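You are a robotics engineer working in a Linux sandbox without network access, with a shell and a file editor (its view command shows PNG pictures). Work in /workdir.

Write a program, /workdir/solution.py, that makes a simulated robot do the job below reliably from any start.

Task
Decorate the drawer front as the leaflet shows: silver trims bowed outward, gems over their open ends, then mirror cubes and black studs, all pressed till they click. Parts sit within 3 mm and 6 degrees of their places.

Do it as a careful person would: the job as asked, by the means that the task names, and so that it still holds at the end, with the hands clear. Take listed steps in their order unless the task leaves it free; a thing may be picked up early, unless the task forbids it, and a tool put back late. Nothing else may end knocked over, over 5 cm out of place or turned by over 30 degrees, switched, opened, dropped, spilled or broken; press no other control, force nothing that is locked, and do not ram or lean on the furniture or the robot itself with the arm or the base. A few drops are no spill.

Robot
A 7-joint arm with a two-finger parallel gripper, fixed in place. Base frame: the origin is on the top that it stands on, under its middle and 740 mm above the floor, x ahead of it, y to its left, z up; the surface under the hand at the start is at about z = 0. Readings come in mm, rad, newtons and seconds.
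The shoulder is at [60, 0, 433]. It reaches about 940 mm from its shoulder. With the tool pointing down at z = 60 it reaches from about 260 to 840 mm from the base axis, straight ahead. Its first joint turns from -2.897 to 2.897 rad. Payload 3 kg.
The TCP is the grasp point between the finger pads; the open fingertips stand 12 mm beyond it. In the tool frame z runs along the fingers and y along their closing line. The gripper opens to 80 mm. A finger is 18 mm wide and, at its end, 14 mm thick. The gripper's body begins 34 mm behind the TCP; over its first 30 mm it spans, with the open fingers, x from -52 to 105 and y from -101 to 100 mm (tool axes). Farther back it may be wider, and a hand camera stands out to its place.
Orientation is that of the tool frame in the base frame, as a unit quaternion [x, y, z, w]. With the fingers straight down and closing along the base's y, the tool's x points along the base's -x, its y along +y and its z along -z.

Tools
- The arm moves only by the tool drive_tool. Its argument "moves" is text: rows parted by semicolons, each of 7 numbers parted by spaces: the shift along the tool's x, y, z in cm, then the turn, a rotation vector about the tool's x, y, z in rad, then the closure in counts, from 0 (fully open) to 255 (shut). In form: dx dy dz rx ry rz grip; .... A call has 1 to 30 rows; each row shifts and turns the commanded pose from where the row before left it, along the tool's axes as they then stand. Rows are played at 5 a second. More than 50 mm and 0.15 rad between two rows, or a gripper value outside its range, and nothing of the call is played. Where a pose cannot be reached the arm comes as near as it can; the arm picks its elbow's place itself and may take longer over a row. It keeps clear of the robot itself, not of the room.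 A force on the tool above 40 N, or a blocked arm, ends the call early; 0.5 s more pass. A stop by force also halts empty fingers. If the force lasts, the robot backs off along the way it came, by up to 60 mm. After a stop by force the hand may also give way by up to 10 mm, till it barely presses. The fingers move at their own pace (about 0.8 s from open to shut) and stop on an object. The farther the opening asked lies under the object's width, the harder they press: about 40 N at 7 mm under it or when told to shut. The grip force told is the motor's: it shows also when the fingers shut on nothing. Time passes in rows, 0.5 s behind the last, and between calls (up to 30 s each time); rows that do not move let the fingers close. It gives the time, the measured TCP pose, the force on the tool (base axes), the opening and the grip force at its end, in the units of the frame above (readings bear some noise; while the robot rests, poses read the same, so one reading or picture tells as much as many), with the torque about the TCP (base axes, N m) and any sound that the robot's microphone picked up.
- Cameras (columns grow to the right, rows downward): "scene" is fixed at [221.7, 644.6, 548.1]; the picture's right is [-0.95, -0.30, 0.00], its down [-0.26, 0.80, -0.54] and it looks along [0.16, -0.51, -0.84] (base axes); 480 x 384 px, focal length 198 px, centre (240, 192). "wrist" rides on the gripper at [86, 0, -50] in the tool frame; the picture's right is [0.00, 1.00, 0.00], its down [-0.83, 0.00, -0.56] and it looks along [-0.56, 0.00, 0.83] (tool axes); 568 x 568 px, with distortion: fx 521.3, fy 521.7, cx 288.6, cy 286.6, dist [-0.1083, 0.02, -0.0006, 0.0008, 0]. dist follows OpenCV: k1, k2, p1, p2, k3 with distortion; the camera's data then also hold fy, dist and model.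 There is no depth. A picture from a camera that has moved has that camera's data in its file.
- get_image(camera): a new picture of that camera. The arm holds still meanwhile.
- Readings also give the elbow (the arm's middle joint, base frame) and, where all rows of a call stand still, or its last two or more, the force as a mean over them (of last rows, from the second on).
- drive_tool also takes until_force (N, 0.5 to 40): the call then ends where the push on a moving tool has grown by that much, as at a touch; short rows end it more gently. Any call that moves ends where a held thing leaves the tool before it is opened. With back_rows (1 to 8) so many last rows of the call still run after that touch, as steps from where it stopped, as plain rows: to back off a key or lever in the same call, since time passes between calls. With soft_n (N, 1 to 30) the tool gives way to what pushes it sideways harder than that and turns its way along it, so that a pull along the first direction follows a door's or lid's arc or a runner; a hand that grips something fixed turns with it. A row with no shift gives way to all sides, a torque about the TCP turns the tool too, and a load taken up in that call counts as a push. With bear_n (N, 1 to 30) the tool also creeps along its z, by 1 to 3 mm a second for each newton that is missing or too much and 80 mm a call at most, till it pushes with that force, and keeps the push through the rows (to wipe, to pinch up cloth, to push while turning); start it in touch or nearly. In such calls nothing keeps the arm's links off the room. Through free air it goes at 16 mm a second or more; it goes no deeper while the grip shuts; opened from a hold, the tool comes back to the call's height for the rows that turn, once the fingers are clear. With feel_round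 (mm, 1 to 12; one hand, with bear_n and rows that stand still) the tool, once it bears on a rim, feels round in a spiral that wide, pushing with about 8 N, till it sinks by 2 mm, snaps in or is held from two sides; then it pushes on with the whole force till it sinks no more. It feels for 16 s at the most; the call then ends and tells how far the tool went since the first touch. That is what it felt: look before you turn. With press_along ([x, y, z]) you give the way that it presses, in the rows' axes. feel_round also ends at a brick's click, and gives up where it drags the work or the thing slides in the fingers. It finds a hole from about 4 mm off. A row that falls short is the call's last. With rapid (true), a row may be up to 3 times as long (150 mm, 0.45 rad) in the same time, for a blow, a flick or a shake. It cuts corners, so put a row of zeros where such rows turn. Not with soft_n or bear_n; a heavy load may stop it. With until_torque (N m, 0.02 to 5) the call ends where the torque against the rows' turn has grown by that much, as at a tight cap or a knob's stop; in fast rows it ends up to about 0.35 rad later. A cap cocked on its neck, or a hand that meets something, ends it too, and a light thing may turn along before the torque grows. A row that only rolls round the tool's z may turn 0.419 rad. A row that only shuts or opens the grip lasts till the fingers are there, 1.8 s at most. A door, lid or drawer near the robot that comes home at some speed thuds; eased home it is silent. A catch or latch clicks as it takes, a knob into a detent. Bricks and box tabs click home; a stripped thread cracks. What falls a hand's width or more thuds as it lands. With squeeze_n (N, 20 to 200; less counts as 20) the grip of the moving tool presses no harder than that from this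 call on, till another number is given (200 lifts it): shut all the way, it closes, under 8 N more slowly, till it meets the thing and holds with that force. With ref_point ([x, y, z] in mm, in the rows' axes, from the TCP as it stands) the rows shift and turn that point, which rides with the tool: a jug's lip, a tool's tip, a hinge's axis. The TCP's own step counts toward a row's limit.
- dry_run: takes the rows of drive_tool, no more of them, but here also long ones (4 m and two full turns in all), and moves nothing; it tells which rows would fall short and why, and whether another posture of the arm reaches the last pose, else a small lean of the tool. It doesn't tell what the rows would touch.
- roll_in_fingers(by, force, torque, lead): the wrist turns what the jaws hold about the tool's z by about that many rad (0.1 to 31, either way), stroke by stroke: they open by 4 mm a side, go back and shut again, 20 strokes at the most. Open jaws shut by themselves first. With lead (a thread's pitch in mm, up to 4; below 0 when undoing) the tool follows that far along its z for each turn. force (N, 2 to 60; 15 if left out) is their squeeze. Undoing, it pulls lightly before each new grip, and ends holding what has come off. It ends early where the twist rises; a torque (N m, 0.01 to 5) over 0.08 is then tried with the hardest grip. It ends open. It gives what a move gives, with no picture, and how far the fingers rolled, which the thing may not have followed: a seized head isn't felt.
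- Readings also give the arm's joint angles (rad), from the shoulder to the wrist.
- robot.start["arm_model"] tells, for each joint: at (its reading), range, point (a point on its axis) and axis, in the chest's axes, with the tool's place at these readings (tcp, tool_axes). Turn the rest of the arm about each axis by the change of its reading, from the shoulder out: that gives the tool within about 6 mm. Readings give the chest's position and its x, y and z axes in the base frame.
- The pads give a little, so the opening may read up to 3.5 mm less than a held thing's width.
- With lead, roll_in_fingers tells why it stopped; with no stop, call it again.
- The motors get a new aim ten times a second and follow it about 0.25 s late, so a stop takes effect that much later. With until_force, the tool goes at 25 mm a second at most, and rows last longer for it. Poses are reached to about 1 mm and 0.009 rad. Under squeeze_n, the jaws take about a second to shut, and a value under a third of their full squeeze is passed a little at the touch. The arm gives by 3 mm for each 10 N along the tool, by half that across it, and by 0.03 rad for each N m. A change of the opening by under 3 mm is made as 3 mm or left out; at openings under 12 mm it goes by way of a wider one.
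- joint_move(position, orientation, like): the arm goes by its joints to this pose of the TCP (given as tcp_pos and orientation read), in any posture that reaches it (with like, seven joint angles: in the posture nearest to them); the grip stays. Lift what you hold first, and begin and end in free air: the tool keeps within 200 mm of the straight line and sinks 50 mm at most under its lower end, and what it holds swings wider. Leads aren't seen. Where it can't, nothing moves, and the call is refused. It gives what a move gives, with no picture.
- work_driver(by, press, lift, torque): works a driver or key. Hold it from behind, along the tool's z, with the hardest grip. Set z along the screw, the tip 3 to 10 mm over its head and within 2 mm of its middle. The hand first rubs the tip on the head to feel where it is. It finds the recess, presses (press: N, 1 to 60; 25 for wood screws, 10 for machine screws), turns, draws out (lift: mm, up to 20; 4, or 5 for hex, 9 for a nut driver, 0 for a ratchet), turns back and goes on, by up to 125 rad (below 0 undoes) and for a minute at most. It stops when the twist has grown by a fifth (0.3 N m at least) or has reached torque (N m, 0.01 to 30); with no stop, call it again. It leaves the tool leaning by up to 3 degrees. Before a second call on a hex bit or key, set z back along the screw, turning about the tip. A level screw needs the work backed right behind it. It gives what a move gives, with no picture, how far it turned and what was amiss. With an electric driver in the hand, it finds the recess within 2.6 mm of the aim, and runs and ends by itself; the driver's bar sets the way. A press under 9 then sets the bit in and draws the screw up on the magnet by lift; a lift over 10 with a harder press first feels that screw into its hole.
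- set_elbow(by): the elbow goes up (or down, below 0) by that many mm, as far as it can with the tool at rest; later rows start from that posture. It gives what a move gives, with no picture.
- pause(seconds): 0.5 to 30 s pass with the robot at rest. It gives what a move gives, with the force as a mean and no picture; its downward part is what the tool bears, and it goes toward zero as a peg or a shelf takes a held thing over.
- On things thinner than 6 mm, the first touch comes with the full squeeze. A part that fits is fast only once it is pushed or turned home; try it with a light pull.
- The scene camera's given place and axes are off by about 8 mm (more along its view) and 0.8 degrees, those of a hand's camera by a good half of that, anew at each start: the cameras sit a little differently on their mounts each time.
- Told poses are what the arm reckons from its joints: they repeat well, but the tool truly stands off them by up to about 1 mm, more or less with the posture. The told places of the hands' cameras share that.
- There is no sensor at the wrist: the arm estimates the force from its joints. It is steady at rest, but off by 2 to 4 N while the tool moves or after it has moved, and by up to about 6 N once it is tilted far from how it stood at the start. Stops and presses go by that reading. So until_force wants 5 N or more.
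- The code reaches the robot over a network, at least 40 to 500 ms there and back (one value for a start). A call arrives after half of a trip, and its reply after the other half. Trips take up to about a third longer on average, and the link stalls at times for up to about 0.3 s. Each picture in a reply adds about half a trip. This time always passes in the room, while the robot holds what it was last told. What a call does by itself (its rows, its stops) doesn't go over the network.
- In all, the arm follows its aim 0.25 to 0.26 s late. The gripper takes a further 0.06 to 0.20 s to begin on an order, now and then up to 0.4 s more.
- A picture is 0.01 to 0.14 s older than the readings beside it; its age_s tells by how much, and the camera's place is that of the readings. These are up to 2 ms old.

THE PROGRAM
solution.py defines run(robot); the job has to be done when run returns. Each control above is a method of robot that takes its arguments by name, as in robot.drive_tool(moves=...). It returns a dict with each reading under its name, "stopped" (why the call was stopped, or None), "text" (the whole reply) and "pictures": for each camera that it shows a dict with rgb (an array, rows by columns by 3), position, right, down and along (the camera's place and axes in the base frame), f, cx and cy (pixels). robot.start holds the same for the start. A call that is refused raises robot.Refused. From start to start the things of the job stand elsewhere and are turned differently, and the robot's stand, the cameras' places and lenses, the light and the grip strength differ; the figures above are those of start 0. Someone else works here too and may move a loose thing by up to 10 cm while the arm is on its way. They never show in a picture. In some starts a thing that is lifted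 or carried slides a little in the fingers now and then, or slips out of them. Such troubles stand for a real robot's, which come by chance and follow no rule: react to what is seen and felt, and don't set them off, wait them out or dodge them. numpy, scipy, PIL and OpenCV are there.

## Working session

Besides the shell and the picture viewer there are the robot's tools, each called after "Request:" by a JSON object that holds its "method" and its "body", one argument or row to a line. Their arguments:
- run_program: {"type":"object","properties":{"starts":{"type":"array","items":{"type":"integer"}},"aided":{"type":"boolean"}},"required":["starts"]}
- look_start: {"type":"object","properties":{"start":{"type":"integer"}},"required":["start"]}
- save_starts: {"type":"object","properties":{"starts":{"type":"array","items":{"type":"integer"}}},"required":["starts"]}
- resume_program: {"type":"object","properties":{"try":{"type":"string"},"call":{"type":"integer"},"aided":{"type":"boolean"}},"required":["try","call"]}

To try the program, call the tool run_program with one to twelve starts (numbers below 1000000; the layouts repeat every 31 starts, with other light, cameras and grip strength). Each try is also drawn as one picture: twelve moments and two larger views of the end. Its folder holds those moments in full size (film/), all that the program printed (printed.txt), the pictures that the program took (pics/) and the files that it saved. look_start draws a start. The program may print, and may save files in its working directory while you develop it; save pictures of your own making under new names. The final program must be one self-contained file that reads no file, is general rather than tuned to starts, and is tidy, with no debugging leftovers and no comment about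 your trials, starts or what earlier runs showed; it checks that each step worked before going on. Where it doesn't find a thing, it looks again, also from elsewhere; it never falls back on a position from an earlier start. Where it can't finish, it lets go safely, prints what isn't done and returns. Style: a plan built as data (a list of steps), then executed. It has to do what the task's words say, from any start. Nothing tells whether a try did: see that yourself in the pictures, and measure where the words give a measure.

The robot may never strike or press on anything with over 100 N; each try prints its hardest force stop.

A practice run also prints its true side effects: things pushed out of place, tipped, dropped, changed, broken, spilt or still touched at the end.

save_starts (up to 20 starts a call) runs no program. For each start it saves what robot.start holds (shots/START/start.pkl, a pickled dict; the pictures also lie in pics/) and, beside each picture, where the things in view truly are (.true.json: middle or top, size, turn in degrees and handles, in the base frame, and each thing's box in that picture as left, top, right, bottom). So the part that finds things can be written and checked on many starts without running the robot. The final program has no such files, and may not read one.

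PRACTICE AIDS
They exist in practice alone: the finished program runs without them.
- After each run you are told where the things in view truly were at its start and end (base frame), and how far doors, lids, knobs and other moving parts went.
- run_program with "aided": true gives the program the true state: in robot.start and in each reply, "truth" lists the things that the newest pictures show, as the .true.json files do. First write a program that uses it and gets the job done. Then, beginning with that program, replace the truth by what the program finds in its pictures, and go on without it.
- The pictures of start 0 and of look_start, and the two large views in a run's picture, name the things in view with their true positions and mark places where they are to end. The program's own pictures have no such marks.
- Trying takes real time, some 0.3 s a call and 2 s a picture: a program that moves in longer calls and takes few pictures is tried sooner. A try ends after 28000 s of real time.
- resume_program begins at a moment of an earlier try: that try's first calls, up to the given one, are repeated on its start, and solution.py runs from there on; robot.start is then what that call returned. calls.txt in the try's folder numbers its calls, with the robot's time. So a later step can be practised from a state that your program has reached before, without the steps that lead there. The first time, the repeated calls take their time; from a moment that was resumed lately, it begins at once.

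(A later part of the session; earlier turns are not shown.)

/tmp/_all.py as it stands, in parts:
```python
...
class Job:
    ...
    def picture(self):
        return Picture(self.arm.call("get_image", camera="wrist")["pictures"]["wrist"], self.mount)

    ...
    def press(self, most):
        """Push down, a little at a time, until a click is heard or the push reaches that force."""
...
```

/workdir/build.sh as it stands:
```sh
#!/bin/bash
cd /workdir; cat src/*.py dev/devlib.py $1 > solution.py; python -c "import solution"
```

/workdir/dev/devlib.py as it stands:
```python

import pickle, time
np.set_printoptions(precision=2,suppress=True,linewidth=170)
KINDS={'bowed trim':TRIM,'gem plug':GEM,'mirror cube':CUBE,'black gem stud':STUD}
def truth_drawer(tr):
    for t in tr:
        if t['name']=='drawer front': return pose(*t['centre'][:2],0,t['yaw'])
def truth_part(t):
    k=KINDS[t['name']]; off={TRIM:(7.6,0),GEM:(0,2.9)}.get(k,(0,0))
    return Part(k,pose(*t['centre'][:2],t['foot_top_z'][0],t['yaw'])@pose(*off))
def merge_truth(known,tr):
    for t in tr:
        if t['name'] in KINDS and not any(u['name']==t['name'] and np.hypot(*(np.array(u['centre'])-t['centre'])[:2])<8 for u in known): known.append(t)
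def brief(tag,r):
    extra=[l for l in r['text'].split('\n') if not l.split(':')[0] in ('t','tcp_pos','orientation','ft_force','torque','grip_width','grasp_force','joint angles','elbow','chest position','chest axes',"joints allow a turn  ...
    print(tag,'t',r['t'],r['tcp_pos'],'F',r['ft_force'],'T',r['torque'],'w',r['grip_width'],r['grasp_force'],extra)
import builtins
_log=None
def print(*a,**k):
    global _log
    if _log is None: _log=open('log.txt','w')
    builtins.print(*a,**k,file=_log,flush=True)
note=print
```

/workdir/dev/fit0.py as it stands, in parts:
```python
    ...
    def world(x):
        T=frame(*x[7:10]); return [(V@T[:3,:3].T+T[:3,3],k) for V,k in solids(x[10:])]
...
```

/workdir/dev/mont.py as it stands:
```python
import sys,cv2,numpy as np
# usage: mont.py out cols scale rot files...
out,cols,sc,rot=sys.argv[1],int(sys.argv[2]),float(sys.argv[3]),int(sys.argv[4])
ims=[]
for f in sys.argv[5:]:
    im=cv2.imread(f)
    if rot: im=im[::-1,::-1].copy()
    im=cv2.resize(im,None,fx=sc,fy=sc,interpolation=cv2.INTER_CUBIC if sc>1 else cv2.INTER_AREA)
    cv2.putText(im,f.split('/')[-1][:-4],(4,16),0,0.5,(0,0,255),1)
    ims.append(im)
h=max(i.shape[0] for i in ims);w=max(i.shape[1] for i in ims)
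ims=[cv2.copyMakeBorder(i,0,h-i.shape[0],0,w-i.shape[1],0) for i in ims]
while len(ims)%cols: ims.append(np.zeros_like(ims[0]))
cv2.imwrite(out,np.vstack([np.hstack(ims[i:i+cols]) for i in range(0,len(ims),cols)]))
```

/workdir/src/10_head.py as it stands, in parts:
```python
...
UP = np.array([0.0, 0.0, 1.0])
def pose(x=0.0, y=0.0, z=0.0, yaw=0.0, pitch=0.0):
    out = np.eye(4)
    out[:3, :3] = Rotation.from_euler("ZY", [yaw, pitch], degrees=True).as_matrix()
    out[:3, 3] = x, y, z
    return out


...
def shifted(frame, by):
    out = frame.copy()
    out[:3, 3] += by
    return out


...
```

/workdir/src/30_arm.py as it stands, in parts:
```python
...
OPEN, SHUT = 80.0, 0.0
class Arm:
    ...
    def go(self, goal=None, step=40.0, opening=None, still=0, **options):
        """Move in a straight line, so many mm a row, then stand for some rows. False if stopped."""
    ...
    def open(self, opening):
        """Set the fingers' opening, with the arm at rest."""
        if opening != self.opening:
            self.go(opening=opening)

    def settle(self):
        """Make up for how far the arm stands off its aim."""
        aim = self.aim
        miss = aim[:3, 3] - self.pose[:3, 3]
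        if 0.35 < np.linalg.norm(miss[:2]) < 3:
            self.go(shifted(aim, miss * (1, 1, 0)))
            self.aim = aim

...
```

View /workdir/dev/a.png

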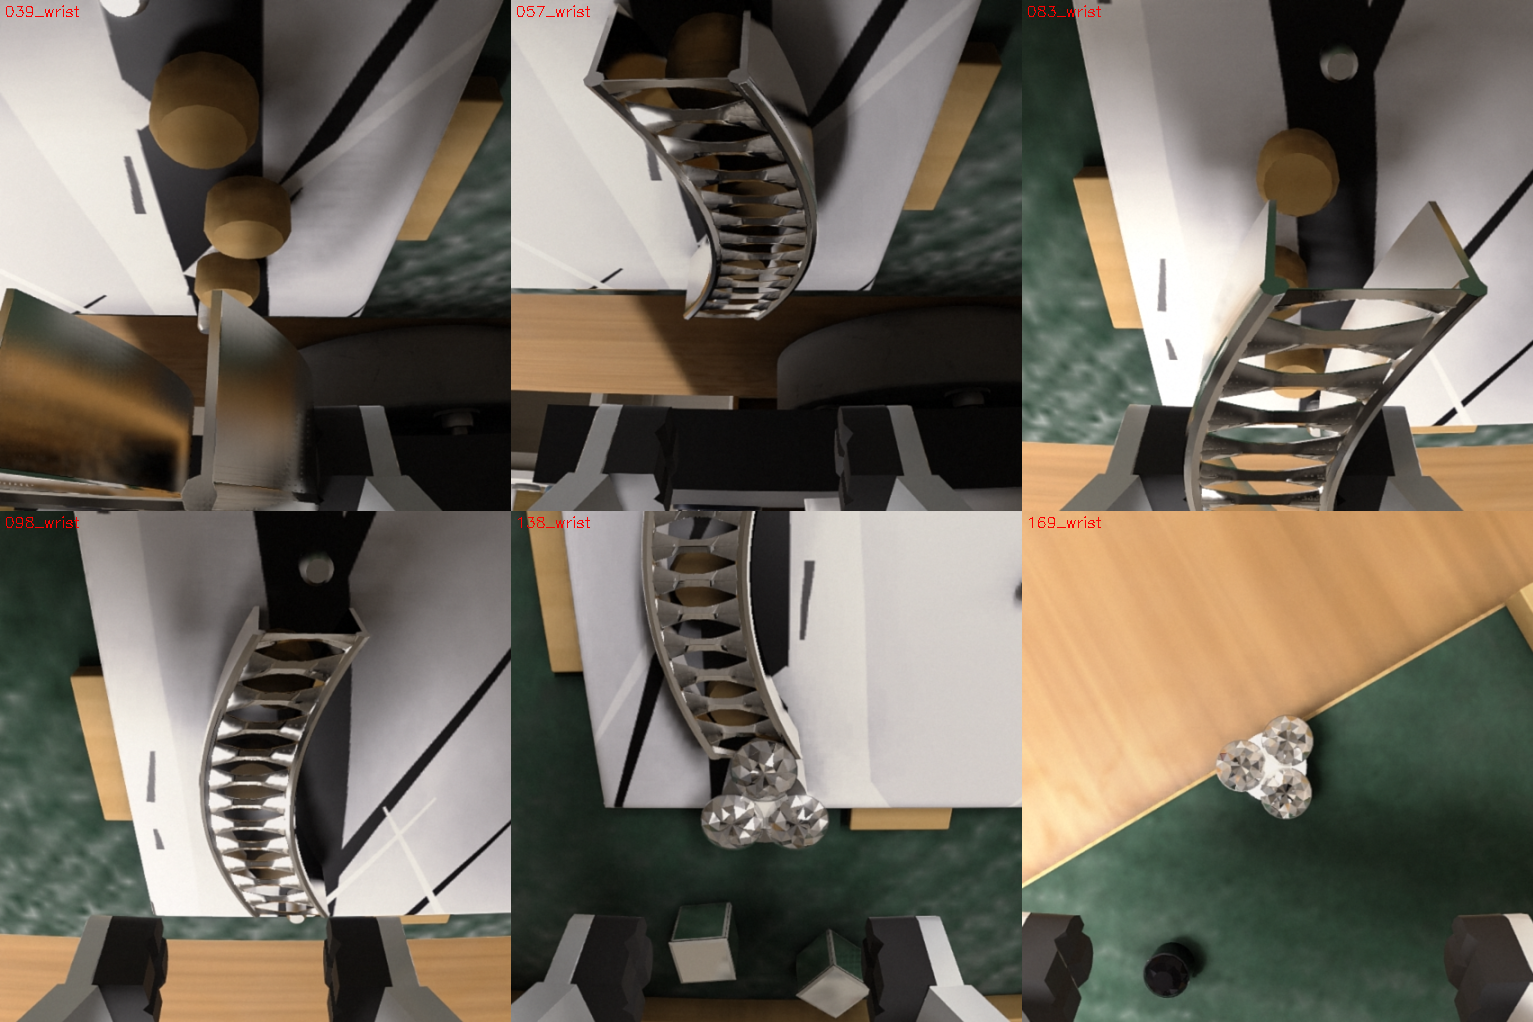

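```bash
cd /workdir; cat dev/sheet.py | head -40; ls runs/002_start1/pics runs/004_start1/pics runs/005_start24/pics runs/006_start1/pics runs/007_start7/pics runs/008_start7/pics | grep -v json | tr '\n' ' '; cat runs/008_start7/log.txt runs/008_start7/printed.txt 2>/dev/null | cut -c1-220 | head -80
```

```text
import pickle,json,numpy as np,cv2,glob
ims=[];ws=[]
for s in range(31):
    try: d=pickle.load(open(f'shots/{s}/start.pkl','rb'))
    except Exception as e: continue
    im=d['pictures']['scene']['rgb'][:,:,::-1].copy()
    cv2.putText(im,str(s),(5,25),0,1,(0,0,255),2)
    ims.append(cv2.resize(im,(480,384)))
    ws.append(cv2.resize(d['pictures']['wrist']['rgb'][:,:,::-1],(380,380)))
    T={}
    seen=[]
    for c in('scene','wrist'):
        for t in json.load(open(f'shots/{s}/pics/000_{c}.true.json'))['things']:
            k=(t['name'],tuple(t.get('centre',t.get('top',[]))))
            if k not in seen: seen.append(k); T.setdefault(t['name'],[]).append(t)
    print(s,'tcp',d['tcp_pos'],d['orientation'],'scene',d['pictures']['scene']['position'],d['pictures']['scene']['f'],d['pictures']['scene']['rgb'].shape,'wr',d['pictures']['wrist']['f'],d['pictures']['wrist']['rgb'].shape)
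    for n,l in T.items(): print('    ',n,[(t['centre'],t['yaw']) for t in l],l[0]['size'])
for k in range(0,len(ims),12):
    a=ims[k:k+12]; a+= [np.zeros_like(a[0])]*(12-len(a))
    cv2.imwrite(f'dev/sheet{k//12}.png',np.vstack([np.hstack(a[i:i+4]) for i in range(0,12,4)]))
    a=ws[k:k+12]; a+= [np.zeros_like(a[0])]*(12-len(a))
    cv2.imwrite(f'dev/wsheet{k//12}.png',np.vstack([np.hstack(a[i:i+4]) for i in range(0,12,4)]))
runs/002_start1/pics: 000_scene.png 000_wrist.png  runs/004_start1/pics: 000_scene.png 000_wrist.png 002_wrist.png 004_wrist.png 007_wrist.png 009_wrist.png 011_wrist.png 014_wrist.png 016_wrist.png 019_wrist.png 022_wrist.png 024_wrist.png 026_wrist.png 029_wrist.png 031_wrist.png 033_wrist.png 035_wrist.png 038_wrist.png 040_wrist.png 042_wrist.png  runs/005_start24/pics: 000_scene.png 000_wrist.png 050_wrist.png 053_wrist.png 058_wrist.png 059_scene.png  runs/006_start1/pics: 000_scene.png 000_wrist.png 004_scene.png 006_scene.png 008_scene.png 010_scene.png 012_scene.png  runs/007_start7/pics: 000_scene.png 000_wrist.png 002_wrist.png 004_wrist.png 007_wrist.png 009_wrist.png 012_wrist.png 014_wrist.png 016_wrist.png 019_wrist.png 021_wrist.png 024_wrist.png 026_wrist.png 029_wrist.png 032_wrist.png 034_wrist.png 037_wrist.png 039_wrist.png 042_wrist.png 044_wrist.png 047_wrist.png 049_wrist.png 052_wrist.png 056_wrist.png 058_wrist.png 062_wrist.png 065_wrist.png  runs/008_start7/pics: 000_scene.png 000_wrist.png 002_wrist.png 007_wrist.png 009_wrist.png 022_wrist.png 025_wrist.png 026_wrist.png 029_wrist.png 034_wrist.png 038_wrist.png 050_wrist.png 054_wrist.png 055_wrist.png 057_wrist.png 062_wrist.png 066_wrist.png 078_wrist.png 081_wrist.png 082_wrist.png 085_wrist.png 090_wrist.png 094_wrist.png 106_wrist.png 109_wrist.png 110_wrist.png swing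 [234.23 587.09 102.  ] dt 2.5 dq [-0.01 -0.    0.01  0.   -0.01 -0.    0.01] err [ 0.07 -0.59  0.2 ] [ 0.12  0.23 -0.13] None
open t 4.3 [233.4, 587.2, 102.4] F [1.2, -2.4, -0.7] T [0.37, 0.14, 0.18] w 42.8 0.0 ['mean force: [1.24, -1.96, -0.41]']
down t 5.9 [234.1, 587.5, 27.3] F [1.1, -1.6, -0.7] T [0.11, 0.21, 0.01] w 42.8 0.0 []
shut t 7.2 [234.0, 587.1, 27.1] F [1.2, -1.3, -0.5] T [0.08, 0.2, -0.04] w 27.9 27.1 ['mean force: [1.14, -1.53, -0.49]']
lift t 9.2 [234.2, 586.8, 96.6] F [-0.1, -1.4, -1.4] T [0.06, 0.07, -0.14] w 27.9 27.9 []
bad path 42.5034720680281 89.81199712868437 64.67948096972879
over t 9.2 [234.2, 586.8, 96.6] F [-0.1, -1.4, -1.4] T [0.06, 0.07, -0.14] w 27.9 27.9 []
near t 15.2 [261.1, 116.5, 61.1] F [0.6, -1.0, -1.2] T [0.0, 0.15, -0.01] w 27.9 28.3 []
push 12.9 t 16.6 [260.7, 115.9, 57.9] F [0.8, -1.0, 0.1] T [0.08, 0.16, 0.05] w 27.9 28.0 []
push 10.0 t 17.9 [261.2, 116.1, 55.0] F [0.7, -1.8, 2.8] T [0.19, 0.11, 0.24] w 27.9 28.3 []
push 9.1 t 19.3 [261.1, 116.3, 54.1] F [0.1, -0.6, 3.0] T [0.16, 0.03, 0.15] w 27.9 27.6 []
push 6.2 t 20.7 [261.8, 116.9, 51.2] F [1.5, 1.0, 9.3] T [0.25, 0.39, 0.28] w 27.9 27.5 []
push 4.1 t 22.1 [261.8, 116.7, 49.1] F [2.3, -0.3, 11.2] T [0.11, 0.38, 0.22] w 27.9 28.5 []
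push 3.9 t 23.4 [261.5, 116.4, 48.9] F [0.0, -3.2, 21.9] T [0.17, 0.24, 0.37] w 27.9 28.2 []
push 3.3 t 24.8 [261.2, 115.8, 48.3] F [-1.3, -5.2, 29.8] T [0.23, -0.15, 0.53] w 27.9 28.4 []
bear -3.1 t 27.3 [259.4, 115.3, 41.9] F [-5.5, -4.3, 29.6] T [0.21, 0.19, 0.48] w 28.2 27.8 ['mean force: [-3.03, -4.45, 23.87]']
release t 29.9 [259.3, 115.3, 41.8] F [0.8, -1.6, 0.1] T [0.22, 0.18, 0.03] w 35.0 0.1 ['mean force: [0.45, -1.35, 0.5]']
up t 31.9 [261.6, 115.6, 94.5] F [0.9, -1.1, -1.1] T [0.24, 0.11, -0.03] w 35.0 0.2 []
[{'name': 'bowed trim', 'centre': [259.0, 122.0, 38.0], 'size': [42.0, 100.0, 24.0], 'yaw': -92.0, 'tilt': 0, 'foot_top_z': [26.0, 50.0]}, {'name': 'bowed trim', 'centre': [236.0, -5.0, 22.0], 'size': [42.0, 100.0, 24.0]
swing [398.63 298.89 110.  ] dt 2.9 dq [ 0.   -0.   -0.   -0.    0.    0.01 -0.  ] err [-0.03  0.71  0.8 ] [-0.13  0.19  0.21] None
open t 36.4 [398.5, 299.2, 110.4] F [-0.2, -1.5, -1.0] T [0.11, 0.04, 0.05] w 56.1 0.0 ['mean force: [-0.04, -1.4, -1.1]']
down t 37.9 [398.5, 299.0, 34.5] F [2.4, -1.3, 1.2] T [0.1, 0.18, 0.13] w 56.1 0.1 []
shut t 39.6 [398.1, 298.8, 34.6] F [1.8, -1.2, 0.4] T [0.05, 0.16, 0.06] w 38.8 28.2 ['mean force: [1.9, -1.26, 1.14]']
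lift t 41.6 [398.3, 298.2, 104.7] F [2.1, 1.0, -1.2] T [-0.04, 0.19, -0.02] w 38.8 28.4 []
swing [331.05 131.77 108.  ] dt 2.2 dq [-0.   -0.    0.01  0.    0.04  0.   -0.03] err [-0.15  0.23  0.4 ] [-0.11  0.    0.11] None
over t 43.8 [330.9, 132.0, 108.4] F [0.9, -1.5, -0.1] T [0.14, 0.14, 0.04] w 38.8 27.6 []
near t 45.4 [331.1, 132.1, 68.0] F [1.1, -0.8, 1.8] T [0.19, 0.08, 0.08] w 38.8 28.1 []
push 12.1 t 46.8 [331.3, 132.0, 65.1] F [1.0, -1.4, 1.7] T [0.23, 0.09, 0.05] w 38.8 27.8 []
push 9.0 t 48.1 [330.9, 132.1, 62.0] F [-0.7, -1.2, 2.4] T [0.18, 0.02, -0.02] w 38.8 27.6 []
push 7.2 t 49.5 [331.5, 132.3, 60.2] F [-2.6, 1.0, 4.1] T [0.26, 0.03, 0.04] w 38.8 28.0 []
push 3.6 t 50.9 [330.9, 132.4, 56.6] F [-1.2, 3.1, 0.7] T [0.1, 0.01, 0.14] w 38.8 27.5 []
push 0.1 t 52.2 [331.0, 132.5, 53.1] F [-0.4, -0.6, -0.3] T [0.22, 0.11, 0.19] w 38.8 28.3 []
push -1.4 t 53.6 [330.9, 132.5, 51.6] F [-0.4, -1.4, 5.7] T [0.23, 0.06, 0.11] w 38.8 27.5 []
push -3.0 t 55.0 [330.7, 132.5, 50.0] F [-2.4, 0.1, 11.1] T [0.26, -0.04, 0.06] w 38.8 28.0 ['heard: snap']
bear -5.9 t 57.4 [331.0, 132.3, 47.1] F [-1.9, -1.4, 25.5] T [0.16, 0.2, -0.05] w 38.8 27.8 ['mean force: [-3.1, -1.34, 24.48]']
release t 60.0 [331.0, 132.2, 46.9] F [0.5, -0.2, 0.6] T [0.02, 0.09, -0.11] w 47.9 0.0 ['mean force: [0.42, -0.26, 0.85]']
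up t 61.3 [330.8, 131.6, 98.9] F [1.6, -0.2, -0.9] T [0.16, 0.15, -0.01] w 47.9 0.1 []
[{'name': 'bowed trim', 'centre': [260.0, 122.0, 38.0], 'size': [42.0, 100.0, 24.0], 'yaw': -92.0, 'tilt': 0, 'foot_top_z': [26.0, 50.0]}, {'name': 'bowed trim', 'centre': [236.0, -5.0, 22.0], 'size': [42.0, 100.0, 24.0]
swing [414.75 356.57 109.  ] dt 4.3 dq [-0.03  0.    0.02 -0.   -0.04  0.    0.03] err [ 0.05  0.13 -0.3 ] [-0.11  0.05 -0.03] None
open t 67.2 [414.8, 356.8, 108.6] F [0.2, -2.7, -1.1] T [0.3, 0.07, -0.1] w 40.8 0.0 ['mean force: [0.16, -2.84, -1.0]']
down t 68.8 [414.8, 356.5, 33.2] F [0.6, -0.6, 1.7] T [0.07, 0.1, 0.01] w 40.8 0.1 []
shut t 70.1 [414.6, 356.3, 33.3] F [0.8, -0.5, 1.8] T [0.05, 0.1, 0.0] w 24.1 28.2 ['mean force: [0.84, -0.55, 1.81]']
lift t 72.1 [414.6, 356.3, 103.9] F [1.0, -0.8, -2.4] T [0.1, 0.12, -0.11] w 24.1 27.8 []
swing [260.75 307.27 107.  ] dt 2.2 dq [-0.01  0.    0.    0.   -0.02 -0.    0.01] err [ 0.25 -0.27 -0.1 ] [ 0.16 -0.    0.  ] None
over t 74.3 [261.0, 307.0, 106.9] F [2.5, 0.0, -1.2] T [0.11, 0.4, 0.04] w 24.1 28.2 []
near t 75.9 [261.0, 307.2, 66.8] F [1.1, -1.8, 0.6] T [0.22, 0.22, 0.13] w 24.1 27.5 []
push 12.0 t 77.2 [261.0, 307.0, 64.0] F [1.1, -0.5, 0.7] T [0.13, 0.16, 0.13] w 24.1 28.5 []
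push 8.8 t 78.6 [260.9, 306.6, 60.8] F [0.8, -1.2, 0.7] T [0.08, 0.23, 0.15] w 24.1 28.1 []
push 6.2 t 80.0 [260.9, 306.6, 58.2] F [-0.5, -1.4, 0.7] T [0.16, 0.03, 0.17] w 24.1 27.7 []
push 3.0 t 81.4 [260.8, 306.7, 55.0] F [0.6, -0.7, 0.9] T [0.03, 0.17, 0.14] w 24.1 28.0 []
push -0.4 t 82.7 [260.8, 306.8, 51.6] F [0.2, 0.4, 0.9] T [0.03, 0.13, 0.22] w 24.1 28.3 []
push -1.4 t 84.1 [260.9, 306.9, 50.6] F [-0.1, -0.2, 3.7] T [0.03, 0.07, 0.27] w 24.1 28.0 []
push -1.6 t 85.5 [260.9, 306.9, 50.4] F [-1.6, -2.4, 12.8] T [0.0, 0.09, 0.26] w 24.1 28.0 []
bear -3.0 t 87.0 [260.5, 306.6, 49.0] F [-1.2, -0.8, 0.9] T [0.24, 0.37, 0.06] w 24.1 27.7 ['mean force: [-3.22, -5.04, 22.74]', 'stops so far: 1, the hardest at 40 N', 'stopped in row 4: the force on the tool passed its
release t 88.5 [260.4, 306.5, 48.9] F [0.4, -0.8, -1.0] T [0.25, 0.1, 0.06] w 33.0 0.1 ['mean force: [0.17, -0.92, -0.99]', 'heard: snap', 'stops so far: 1, the hardest at 40 N']
up t 89.9 [260.4, 306.3, 108.9] F [-0.2, -0.7, -2.0] T [0.15, 0.05, 0.02] w 33.0 0.0 ['stops so far: 1, the hardest at 40 N']
[{'name': 'bowed trim', 'centre': [260.0, 122.0, 38.0], 'size': [42.0, 100.0, 24.0], 'yaw': -92.0, 'tilt': 0, 'foot_top_z': [26.0, 50.0]}, {'name': 'bowed trim', 'centre': [236.0, -5.0, 22.0], 'size': [42.0, 100.0, 24.0]
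swing [251.75 663.57  99.5 ] dt 3.8 dq [-0.  0.  0. -0. -0.  0.  0.] err [-0.25  0.13  0.2 ] [-0.07  0.09 -0.11] None
open t 95.1 [251.7, 663.6, 99.7] F [2.3, -3.6, -0.9] T [0.33, 0.32, 0.1] w 36.0 0.1 ['mean force: [2.34, -3.46, -0.85]', 'stops so far: 1, the hardest at 40 N']
down t 96.7 [251.8, 663.6, 23.8] F [1.2, -1.7, 1.7] T [0.18, 0.14, 0.11] w 36.0 0.1 ['stops so far: 1, the hardest at 40 N']
shut t 98.1 [251.9, 663.4, 23.8] F [1.5, -1.7, 2.0] T [0.2, 0.16, 0.09] w 18.4 28.1 ['mean force: [1.56, -1.61, 2.1]', 'stops so far: 1, the hardest at 40 N']
lift t 100.0 [251.9, 663.5, 94.4] F [2.0, -0.2, -0.6] T [0.01, 0.26, -0.08] w 18.4 28.7 ['stops so far: 1, the hardest at 40 N']
swing [260.75 374.57  97.5 ] dt 2.7 dq [-0.01 -0.    0.01  0.   -0.02  0.    0.02] err [-0.15 -0.17  0.6 ] [-0.07  0.09 -0.11] None
over t 102.7 [260.6, 374.4, 98.1] F [-0.1, -0.4, -1.3] T [0.12, 0.23, 0.07] w 18.4 27.8 ['stops so far: 1, the hardest at 40 N']
near t 104.2 [260.2, 374.4, 57.4] F [1.7, -2.0, 1.6] T [0.21, 0.29, 0.23] w 18.4 28.2 ['stops so far: 1, the hardest at 40 N']
push 12.2 t 105.6 [260.9, 375.1, 54.7] F [2.3, -2.1, 1.3] T [0.24, 0.27, 0.08] w 18.4 28.4 ['stops so far: 1, the hardest at 40 N']
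push 9.1 t 107.0 [260.8, 374.7, 51.6] F [2.1, -2.6, 0.2] T [0.36, 0.26, 0.14] w 18.4 27.4 ['stops so far: 1, the hardest at 40 N']
push 5.7 t 108.3 [260.4, 374.7, 48.2] F [1.5, -1.1, 1.0] T [0.25, 0.19, 0.22] w 18.4 28.1 ['stops so far: 1, the hardest at 40 N']
push 3.6 t 109.7 [260.5, 375.0, 46.1] F [0.3, 0.2, 2.0] T [0.09, 0.03, 0.19] w 18.0 28.2 ['stops so far: 1, the hardest at 40 N']
push 0.1 t 111.1 [260.6, 375.0, 42.6] F [0.1, -1.0, 0.9] T [0.01, 0.06, 0.17] w 18.0 28.4 ['stops so far: 1, the hardest at 40 N']
push -1.8 t 112.5 [260.6, 375.0, 40.7] F [-1.9, -0.5, 4.5] T [0.12, 0.18, 0.14] w 18.0 27.7 ['stops so far: 1, the hardest at 40 N']
push -2.0 t 113.8 [260.7, 375.2, 40.5] F [-3.2, -2.9, 12.5] T [0.12, 0.26, 0.15] w 18.0 27.6 ['stops so far: 1, the hardest at 40 N']
bear -3.2 t 116.2 [260.6, 375.4, 39.3] F [-5.0, -5.6, 27.4] T [-0.09, 0.28, 0.1] w 18.0 28.1 ['mean force: [-4.88, -5.98, 26.29]', 'heard: snap', 'stops so far: 1, the hardest at 40 N']
release t 119.2 [260.4, 375.2, 39.4] F [0.1, 0.6, 0.3] T [0.06, 0.08, 0.09] w 27.9 0.0 ['mean force: [0.57, 0.59, 0.39]', 'stops so far: 1, the hardest at 40 N']
up t 120.6 [260.9, 374.7, 89.6] F [0.9, -1.2, -1.2] T [0.21, 0.14, 0.02] w 27.9 0.1 ['stops so far: 1, the hardest at 40 N']
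[{'name': 'bowed trim', 'centre': [260.0, 121.0, 38.0], 'size': [42.0, 100.0, 24.0], 'yaw': -92.0, 'tilt': 0, 'foot_top_z': [26.0, 50.0]}, {'name': 'bowed trim', 'centre': [236.0, -5.0, 22.0], 'size': [42.0, 100.0, 24.0]
```

View /workdir/start0/pics/000_wrist.png

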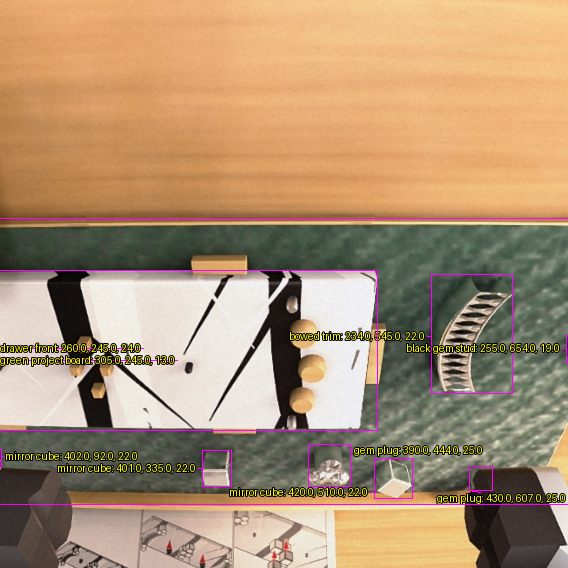

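```bash
cd /workdir; python dev/mont.py dev/a.png 9 0.3 1 runs/004_start1/pics/*_wrist.png runs/007_start7/pics/*_wrist.png
```

```text
(no output)
```

View /workdir/dev/a.png

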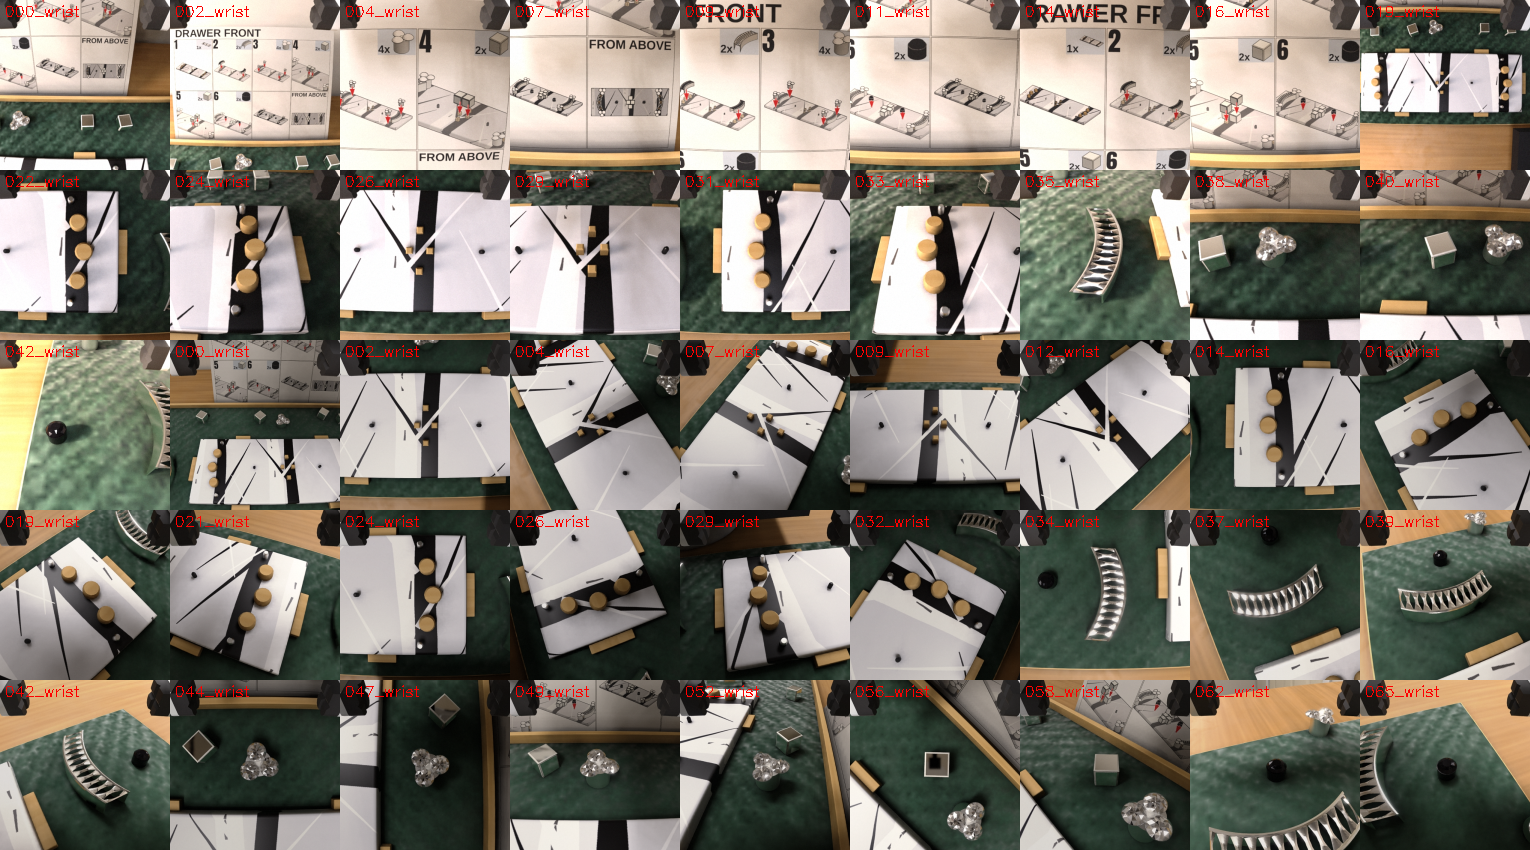

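```bash
cd /workdir; python - <<'E'
import cv2,numpy as np
def crop(n,x0,y0,x1,y1,s):
    im=cv2.imread(f'runs/004_start1/pics/{n}_wrist.png')[::-1,::-1]
    return cv2.resize(im[y0:y1,x0:x1],None,fx=s,fy=s,interpolation=cv2.INTER_CUBIC)
a=crop('014',290,200,568,420,2.7); b=crop('007',280,250,558,470,2.7); c=crop('009',0,200,278,420,2.7); d=crop('014',10,230,288,450,2.7)
cv2.imwrite('dev/a.png',np.vstack([np.hstack([a,b]),np.hstack([c,d])]))
E
```

```text
(no output)
```

View /workdir/dev/a.png

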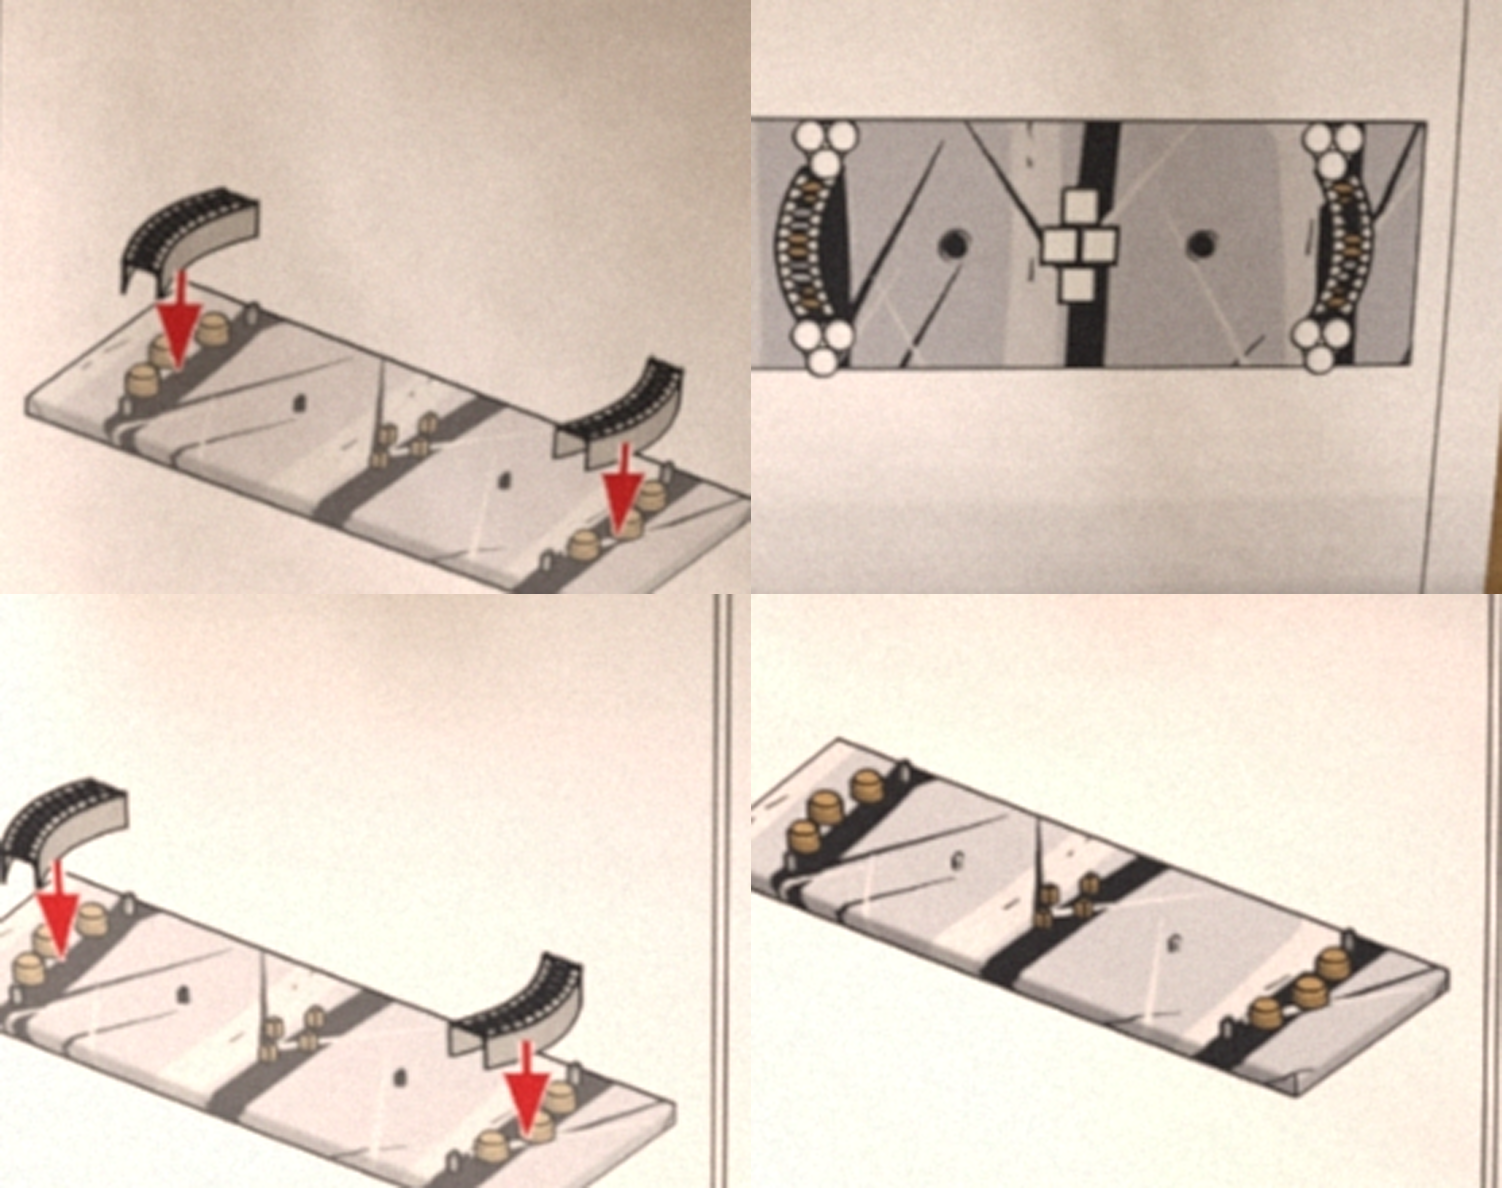

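```bash
cd /workdir; cat > dev/e1.py <<'E'
def run(robot):
    job=Job(robot); arm=job.arm; arm.opening=SHUT
    job.world.drawer=D=pose(260.69,294.6,0,-90.01)
    home=arm.pose.copy(); home[:3,3]=[260.7,474.3,43.0]
    job.ref=43.0
    C=D@pose(-89.4,0,0)
    for s in (0,1.2,-1.2,2.4,-2.4,3.6,-3.6,4.8,-4.8):
        h=C@pose(yaw=np.degrees(s/90))@np.linalg.inv(C)@home
        arm.go(shifted(arm.pose,5*UP),step=2)
        arm.go(shifted(h,5*UP),step=1.5)
        arm.settle()
        brief('above %.1f'%s,arm.reply)
        arm.go(shifted(h,-2*UP),step=0.7,until_force=6)
        brief('down %.1f'%(arm.pose[2,3]-43),arm.reply)
        if job.press(22): break
    print([t for t in arm.reply.get('truth',[]) if 'trim' in t['name']])
    arm.open(36); arm.go(shifted(arm.aim,60*UP),step=12); job.picture()
E
./build.sh dev/e1.py
```

```text
(no output)
```

Request:
{"method": "resume_program", "body": {
  "try": "013_start7",
  "call": 69,
  "aided": true
}}

```text
start 7: the program ran to its end; ended at 259 s after 71 calls; force stops 0; side effects: none; picture: runs/014_start7/film.png
truly, at the start (base frame, mm): bowed trim middle [234.0, 595.0, 22.0], turned -94.0 degrees; bowed trim middle [236.0, -5.0, 22.0], turned -86.0 degrees; gem plug middle [394.0, 296.0, 25.0], turned -140.0 degrees; gem plug middle [335.0, 715.0, 25.0], turned -2.0 degrees; gem plug middle [398.0, -9.0, 25.0], turned -146.0 degrees; gem plug middle [371.0, -112.0, 25.0], turned -111.0 degrees; mirror cube middle [416.0, 529.0, 22.0], turned 152.0 degrees; mirror cube middle [414.0, 357.0, 22.0], turned 43.0 degrees; mirror cube middle [429.0, 162.0, 22.0], turned 140.0 degrees; mirror cube middle [410.0, 105.0, 22.0], turned -83.0 degrees; black gem stud middle [251.0, 664.0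, 19.0], turned 39.0 degrees; drawer front middle [260.0, 295.0, 24.0], turned -90.0 degrees; green project board middle [305.0, 295.0, 13.0], turned -90.0 degrees; leaflet middle [577.0, 295.0, 133.0], turned -90.0 degrees
truly, at the end (base frame, mm): bowed trim middle [267.0, 468.0, 38.0], turned 86.0 degrees; gem plug middle [335.0, 715.0, 25.0], turned -2.0 degrees; mirror cube middle [416.0, 529.0, 22.0], turned 152.0 degrees; black gem stud middle [251.0, 664.0, 19.0], turned 39.0 degrees; drawer front middle [261.0, 295.0, 24.0], turned -90.0 degrees; green project board middle [305.0, 295.0, 13.0], turned -90.0 degrees; leaflet middle [577.0, 295.0, 133.0], turned -90.0 degrees
```

```bash
cd /workdir; cut -c1-200 runs/014_start7/log.txt
```

```text
above 0.0 t 140.3 [260.6, 474.3, 46.2] F [0.0, -0.4, -0.6] T [0.31, 0.14, 0.05] w 27.9 28.0 []
down 0.1 t 142.3 [261.2, 474.5, 43.1] F [1.1, -0.2, 0.6] T [0.19, 0.28, 0.12] w 27.9 27.6 ["stopped in row 6: the force on the tool changed by as much as was asked; the commanded pose now lies on the 
  press 0.0 t 143.9 [260.7, 474.2, 43.0] F [-1.1, -0.3, 4.4] T [0.14, 0.16, 0.02] w 27.9 28.0 ['mean force: [-1.13, -0.27, 4.38]']
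  press 0.0 t 145.5 [260.7, 474.3, 43.0] F [-0.8, -1.4, 11.1] T [0.04, 0.21, -0.05] w 27.9 28.1 ['mean force: [-1.19, -1.2, 11.08]']
  press -0.1 t 147.1 [260.9, 474.4, 42.9] F [-0.5, -3.1, 16.0] T [0.03, 0.16, 0.03] w 27.9 27.5 ['mean force: [-1.92, -3.24, 16.71]']
  press -0.1 t 148.6 [261.1, 474.7, 42.9] F [-1.8, -5.2, 21.3] T [0.0, 0.13, 0.02] w 27.9 28.0 ['mean force: [-2.72, -5.24, 21.5]']
above 1.2 t 152.9 [259.2, 473.9, 48.6] F [-0.5, 3.5, -1.9] T [0.14, 0.05, -0.08] w 27.9 27.9 []
down 0.0 t 155.9 [259.3, 473.9, 43.0] F [0.0, -2.1, 0.6] T [0.43, -0.05, 0.06] w 27.9 28.0 ["stopped in row 10: the force on the tool changed by as much as was asked; the commanded pose now lies on th
  press 0.0 t 157.5 [259.8, 474.0, 43.0] F [-1.7, -1.6, 4.8] T [0.26, -0.02, 0.01] w 27.9 28.1 ['mean force: [-1.82, -1.66, 4.91]']
  press -0.1 t 159.1 [259.8, 474.2, 42.9] F [0.5, -3.9, 11.7] T [0.17, -0.11, 0.04] w 27.9 28.5 ['mean force: [-0.56, -4.27, 12.13]']
  press 0.1 t 160.7 [260.0, 474.5, 43.1] F [-2.5, -4.6, 17.3] T [0.14, 0.14, 0.0] w 27.9 28.2 ['mean force: [-2.7, -4.65, 17.09]']
  press 0.1 t 162.0 [260.1, 474.8, 43.1] F [-1.7, -6.7, 20.3] T [0.12, 0.13, 0.04] w 27.9 28.1 ['mean force: [-1.72, -6.94, 19.84]']
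above -1.2 t 166.3 [261.9, 473.9, 48.4] F [-0.1, 0.8, 0.1] T [0.16, 0.16, -0.06] w 27.9 28.4 []
down 0.0 t 169.1 [262.3, 474.3, 43.0] F [0.4, -2.2, 3.2] T [0.16, 0.06, 0.03] w 27.9 28.0 []
  press -0.1 t 170.7 [262.4, 474.6, 42.9] F [1.6, -3.3, 9.9] T [0.13, -0.05, 0.02] w 27.9 28.1 ['mean force: [0.65, -3.07, 10.0]']
  press -0.2 t 172.3 [262.8, 474.9, 42.8] F [1.0, -4.3, 14.6] T [0.07, -0.09, 0.03] w 27.9 27.9 ['mean force: [-0.18, -4.72, 15.35]']
  press -0.3 t 173.8 [262.9, 475.2, 42.7] F [-2.3, -4.8, 20.7] T [0.02, 0.24, -0.02] w 27.9 27.6 ['mean force: [-2.51, -4.98, 20.16]']
above 2.4 t 177.6 [258.3, 474.2, 49.2] F [1.9, -2.2, -0.8] T [0.29, 0.22, 0.14] w 27.9 28.3 []
down 0.0 t 180.3 [258.2, 474.1, 43.0] F [-1.2, -1.6, 3.9] T [0.19, 0.08, 0.13] w 27.9 27.2 []
  press 0.2 t 181.9 [258.7, 474.8, 43.2] F [0.1, -1.5, 9.9] T [0.09, 0.25, 0.0] w 27.9 27.8 ['mean force: [-0.6, -0.93, 8.16]']
  press 0.1 t 183.5 [258.7, 474.9, 43.1] F [-2.1, -4.3, 16.8] T [0.01, 0.0, 0.13] w 27.9 28.4 ['mean force: [-0.72, -4.15, 16.38]']
  press 0.1 t 185.1 [258.7, 474.9, 43.1] F [-2.4, -5.5, 19.9] T [0.02, 0.18, 0.07] w 27.9 28.3 ['mean force: [-1.21, -5.11, 19.01]']
above -2.4 t 189.6 [263.5, 474.1, 48.8] F [0.5, -0.2, -0.8] T [0.01, 0.2, 0.02] w 27.9 28.7 []
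down 0.2 t 192.4 [263.0, 474.1, 43.2] F [-0.5, -1.6, 0.6] T [0.17, -0.08, 0.06] w 27.9 28.1 ["stopped in row 10: the force on the tool changed by as much as was asked; the commanded pose now lies on t
  press -0.1 t 194.0 [264.0, 474.8, 42.9] F [0.9, -1.6, 5.1] T [0.09, 0.02, -0.02] w 27.9 28.1 ['mean force: [-0.16, -1.39, 4.67]']
  press -0.2 t 195.6 [264.0, 475.1, 42.8] F [1.2, -1.6, 8.8] T [0.03, -0.16, -0.03] w 27.9 27.7 ['mean force: [0.35, -2.11, 9.75]']
  press -0.2 t 197.1 [264.1, 475.5, 42.8] F [-0.4, -5.6, 18.0] T [0.0, 0.15, -0.23] w 27.9 28.6 ['mean force: [-1.03, -5.44, 17.92]']
  press -0.2 t 198.5 [264.1, 475.5, 42.8] F [-0.8, -4.2, 19.8] T [-0.03, 0.04, -0.04] w 27.9 27.8 ['mean force: [0.21, -4.25, 19.47]']
above 3.6 t 203.4 [257.2, 474.1, 48.3] F [1.5, 0.0, -1.3] T [0.14, 0.12, 0.22] w 27.9 27.7 []
down 0.3 t 206.1 [257.4, 474.1, 43.3] F [1.7, -1.1, 2.2] T [0.07, 0.09, 0.24] w 27.9 28.1 ["stopped in row 10: the force on the tool changed by as much as was asked; the commanded pose now lies on the
  press 0.1 t 207.7 [257.4, 474.5, 43.1] F [1.7, -2.5, 6.2] T [0.13, 0.25, 0.2] w 27.9 28.2 ['mean force: [1.59, -2.39, 6.03]']
  press 0.0 t 209.2 [257.2, 474.6, 43.0] F [2.4, -3.3, 11.2] T [0.1, 0.27, 0.2] w 27.9 27.6 ['mean force: [2.42, -3.32, 11.14]']
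  press -0.1 t 210.8 [257.2, 474.7, 42.9] F [0.7, -6.2, 18.9] T [0.06, 0.24, 0.21] w 27.9 27.9 ['mean force: [0.91, -6.28, 18.93]']
  press -0.1 t 212.2 [257.3, 474.8, 42.9] F [-1.1, -5.5, 21.2] T [0.01, 0.21, 0.18] w 27.9 28.0 ['mean force: [-1.12, -5.6, 21.25]']
above -3.6 t 217.1 [264.3, 473.9, 47.8] F [0.8, 0.3, -0.4] T [-0.05, 0.07, 0.07] w 27.9 27.4 []
down 0.1 t 219.8 [264.4, 474.4, 43.1] F [-0.3, -0.3, 2.4] T [0.08, -0.04, 0.28] w 27.9 27.8 ["stopped in row 10: the force on the tool changed by as much as was asked; the commanded pose now lies on t
  press -0.1 t 221.3 [264.4, 474.8, 42.9] F [0.1, -1.5, 5.8] T [0.12, -0.19, 0.22] w 27.9 27.6 ['mean force: [-0.18, -1.43, 5.73]']
  press -0.1 t 222.9 [264.4, 474.8, 42.9] F [-1.3, -2.1, 10.7] T [0.05, -0.18, 0.24] w 27.9 27.5 ['mean force: [-1.35, -2.05, 10.65]']
  press -0.1 t 224.5 [264.4, 474.9, 42.9] F [-2.9, -5.0, 18.3] T [-0.01, -0.21, 0.25] w 27.9 27.4 ['mean force: [-2.49, -4.92, 18.47]']
  press -0.1 t 225.9 [264.6, 475.2, 42.9] F [-1.9, -5.4, 20.3] T [-0.02, -0.22, 0.17] w 27.9 27.8 ['mean force: [-2.72, -5.59, 20.92]']
above 4.8 t 231.0 [255.5, 474.5, 48.9] F [3.7, 0.1, -1.4] T [0.34, 0.31, 0.1] w 27.9 27.5 []
down -0.1 t 234.1 [255.4, 474.7, 42.9] F [2.2, -0.4, 1.2] T [0.15, 0.31, 0.26] w 27.9 27.5 ["stopped in row 10: the force on the tool changed by as much as was asked; the commanded pose now lies on th
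  press -0.2 t 235.7 [255.9, 474.6, 42.8] F [2.7, -0.9, 4.9] T [0.1, 0.35, 0.24] w 27.9 28.2 ['mean force: [2.38, -0.85, 4.76]']
  press -0.2 t 237.2 [255.9, 474.7, 42.8] F [1.5, -3.6, 12.4] T [-0.01, 0.36, 0.21] w 27.9 27.8 ['mean force: [1.55, -3.4, 12.09]']
  press -0.3 t 238.8 [255.9, 474.8, 42.7] F [0.8, -5.1, 17.5] T [-0.07, 0.36, 0.21] w 27.9 28.0 ['mean force: [0.64, -5.42, 17.68]']
  press -0.3 t 240.2 [255.9, 474.9, 42.7] F [0.1, -6.2, 20.2] T [-0.07, 0.32, 0.2] w 27.9 28.0 ['mean force: [0.13, -6.4, 20.3]']
above -4.8 t 245.5 [265.9, 473.8, 48.6] F [-0.5, 0.2, -1.2] T [0.19, -0.02, -0.01] w 27.9 28.2 []
down 0.1 t 248.2 [265.9, 474.0, 43.1] F [1.9, -1.3, 1.7] T [0.07, 0.35, 0.11] w 27.9 27.5 ["stopped in row 10: the force on the tool changed by as much as was asked; the commanded pose now lies on the
  press 0.0 t 249.7 [265.9, 474.1, 43.0] F [2.8, -1.4, 5.9] T [0.04, 0.38, 0.13] w 27.9 27.8 ['mean force: [2.83, -1.11, 5.72]']
  press -0.2 t 251.3 [266.0, 474.5, 42.8] F [-0.2, -3.7, 13.6] T [-0.03, 0.25, 0.1] w 27.9 27.8 ['mean force: [0.97, -4.05, 13.68]']
  press -0.2 t 252.9 [266.1, 475.0, 42.8] F [-0.7, -5.3, 18.4] T [-0.05, 0.22, 0.12] w 27.9 28.0 ['mean force: [0.39, -5.76, 18.7]']
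  press -0.2 t 254.2 [266.2, 475.2, 42.8] F [1.1, -3.3, 19.9] T [-0.05, 0.33, -0.02] w 27.9 27.7 ['mean force: [0.2, -3.61, 19.87]']
[{'name': 'bowed trim', 'centre': [267.0, 468.0, 38.0], 'size': [42.0, 100.0, 24.0], 'yaw': 86.0, 'tilt': 0, 'foot_top_z': [26.0, 50.0]}, {'name': 'bowed trim', 'centre': [260.0, 123.0, 38.0], 'size':
```

```bash
cd /workdir; cat > dev/e1.py <<'E'
def run(robot):
    job=Job(robot); arm=job.arm; arm.opening=SHUT
    job.world.drawer=D=pose(260.69,294.6,0,-90.01)
    home=arm.pose.copy(); home[:3,3]=[260.7,474.1,43.0]
    C=D@pose(-89.4,0,0)
    def at(s): return C@pose(yaw=np.degrees(s/90))@np.linalg.inv(C)@home
    def tr(): print([(t['centre'],t['yaw'],t['tilt']) for t in arm.reply.get('truth',[]) if 'trim' in t['name'] or 'drawer' in t['name']])
    job.ref=62
    for s in (36,-36,0):
        h=shifted(at(s),19*UP)
        arm.go(shifted(h,15*UP),step=12); arm.settle()
        arm.go(shifted(h,-3*UP),step=1,until_force=6)
        brief('top %d %.1f'%(s,arm.pose[2,3]-62),arm.reply)
        job.press(36)
        arm.go(shifted(arm.aim,-6*UP),step=3,still=2)
        brief('hard',arm.reply)
        arm.go(shifted(h,15*UP),step=8)
        brief('up',arm.reply)
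    arm.go(shifted(home,60*UP),step=12,opening=44); job.picture(); tr()
    arm.go(home,step=6); arm.open(SHUT); brief('shut',arm.reply)
    arm.go(shifted(home,8*UP),step=1,until_force=8); brief('pull',arm.reply)
    job.picture(); tr()
    arm.go(home,step=1,until_force=8)
    arm.open(36); arm.go(shifted(arm.aim,60*UP),step=12); job.picture()
E
./build.sh dev/e1.py
```

```text
(no output)
```

Request:
{"method": "resume_program", "body": {
  "try": "013_start7",
  "call": 89,
  "aided": true
}}

```text
start 7: the program ran to its end; ended at 240 s after 43 calls; force stops 3, the hardest at 47 N; side effects: none; picture: runs/015_start7/film.png
truly, at the start (base frame, mm): bowed trim middle [234.0, 595.0, 22.0], turned -94.0 degrees; bowed trim middle [236.0, -5.0, 22.0], turned -86.0 degrees; gem plug middle [394.0, 296.0, 25.0], turned -140.0 degrees; gem plug middle [335.0, 715.0, 25.0], turned -2.0 degrees; gem plug middle [398.0, -9.0, 25.0], turned -146.0 degrees; gem plug middle [371.0, -112.0, 25.0], turned -111.0 degrees; mirror cube middle [416.0, 529.0, 22.0], turned 152.0 degrees; mirror cube middle [414.0, 357.0, 22.0], turned 43.0 degrees; mirror cube middle [429.0, 162.0, 22.0], turned 140.0 degrees; mirror cube middle [410.0, 105.0, 22.0], turned -83.0 degrees; black gem stud middle [251.0, 664.0, 19.0], turned 39.0 degrees; drawer front middle [260.0, 295.0, 24.0], turned -90.0 degrees; green project board middle [305.0, 295.0, 13.0], turned -90.0 degrees; leaflet middle [577.0, 295.0, 133.0], turned -90.0 degrees
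truly, at the end (base frame, mm): bowed trim middle [263.0, 468.0, 38.0], turned 88.0 degrees; gem plug middle [335.0, 715.0, 25.0], turned -2.0 degrees; mirror cube middle [416.0, 529.0, 22.0], turned 152.0 degrees; black gem stud middle [251.0, 664.0, 19.0], turned 39.0 degrees; drawer front middle [261.0, 296.0, 24.0], turned -90.0 degrees; green project board middle [305.0, 296.0, 13.0], turned -90.0 degrees; leaflet middle [577.0, 295.0, 133.0], turned -90.0 degrees
```

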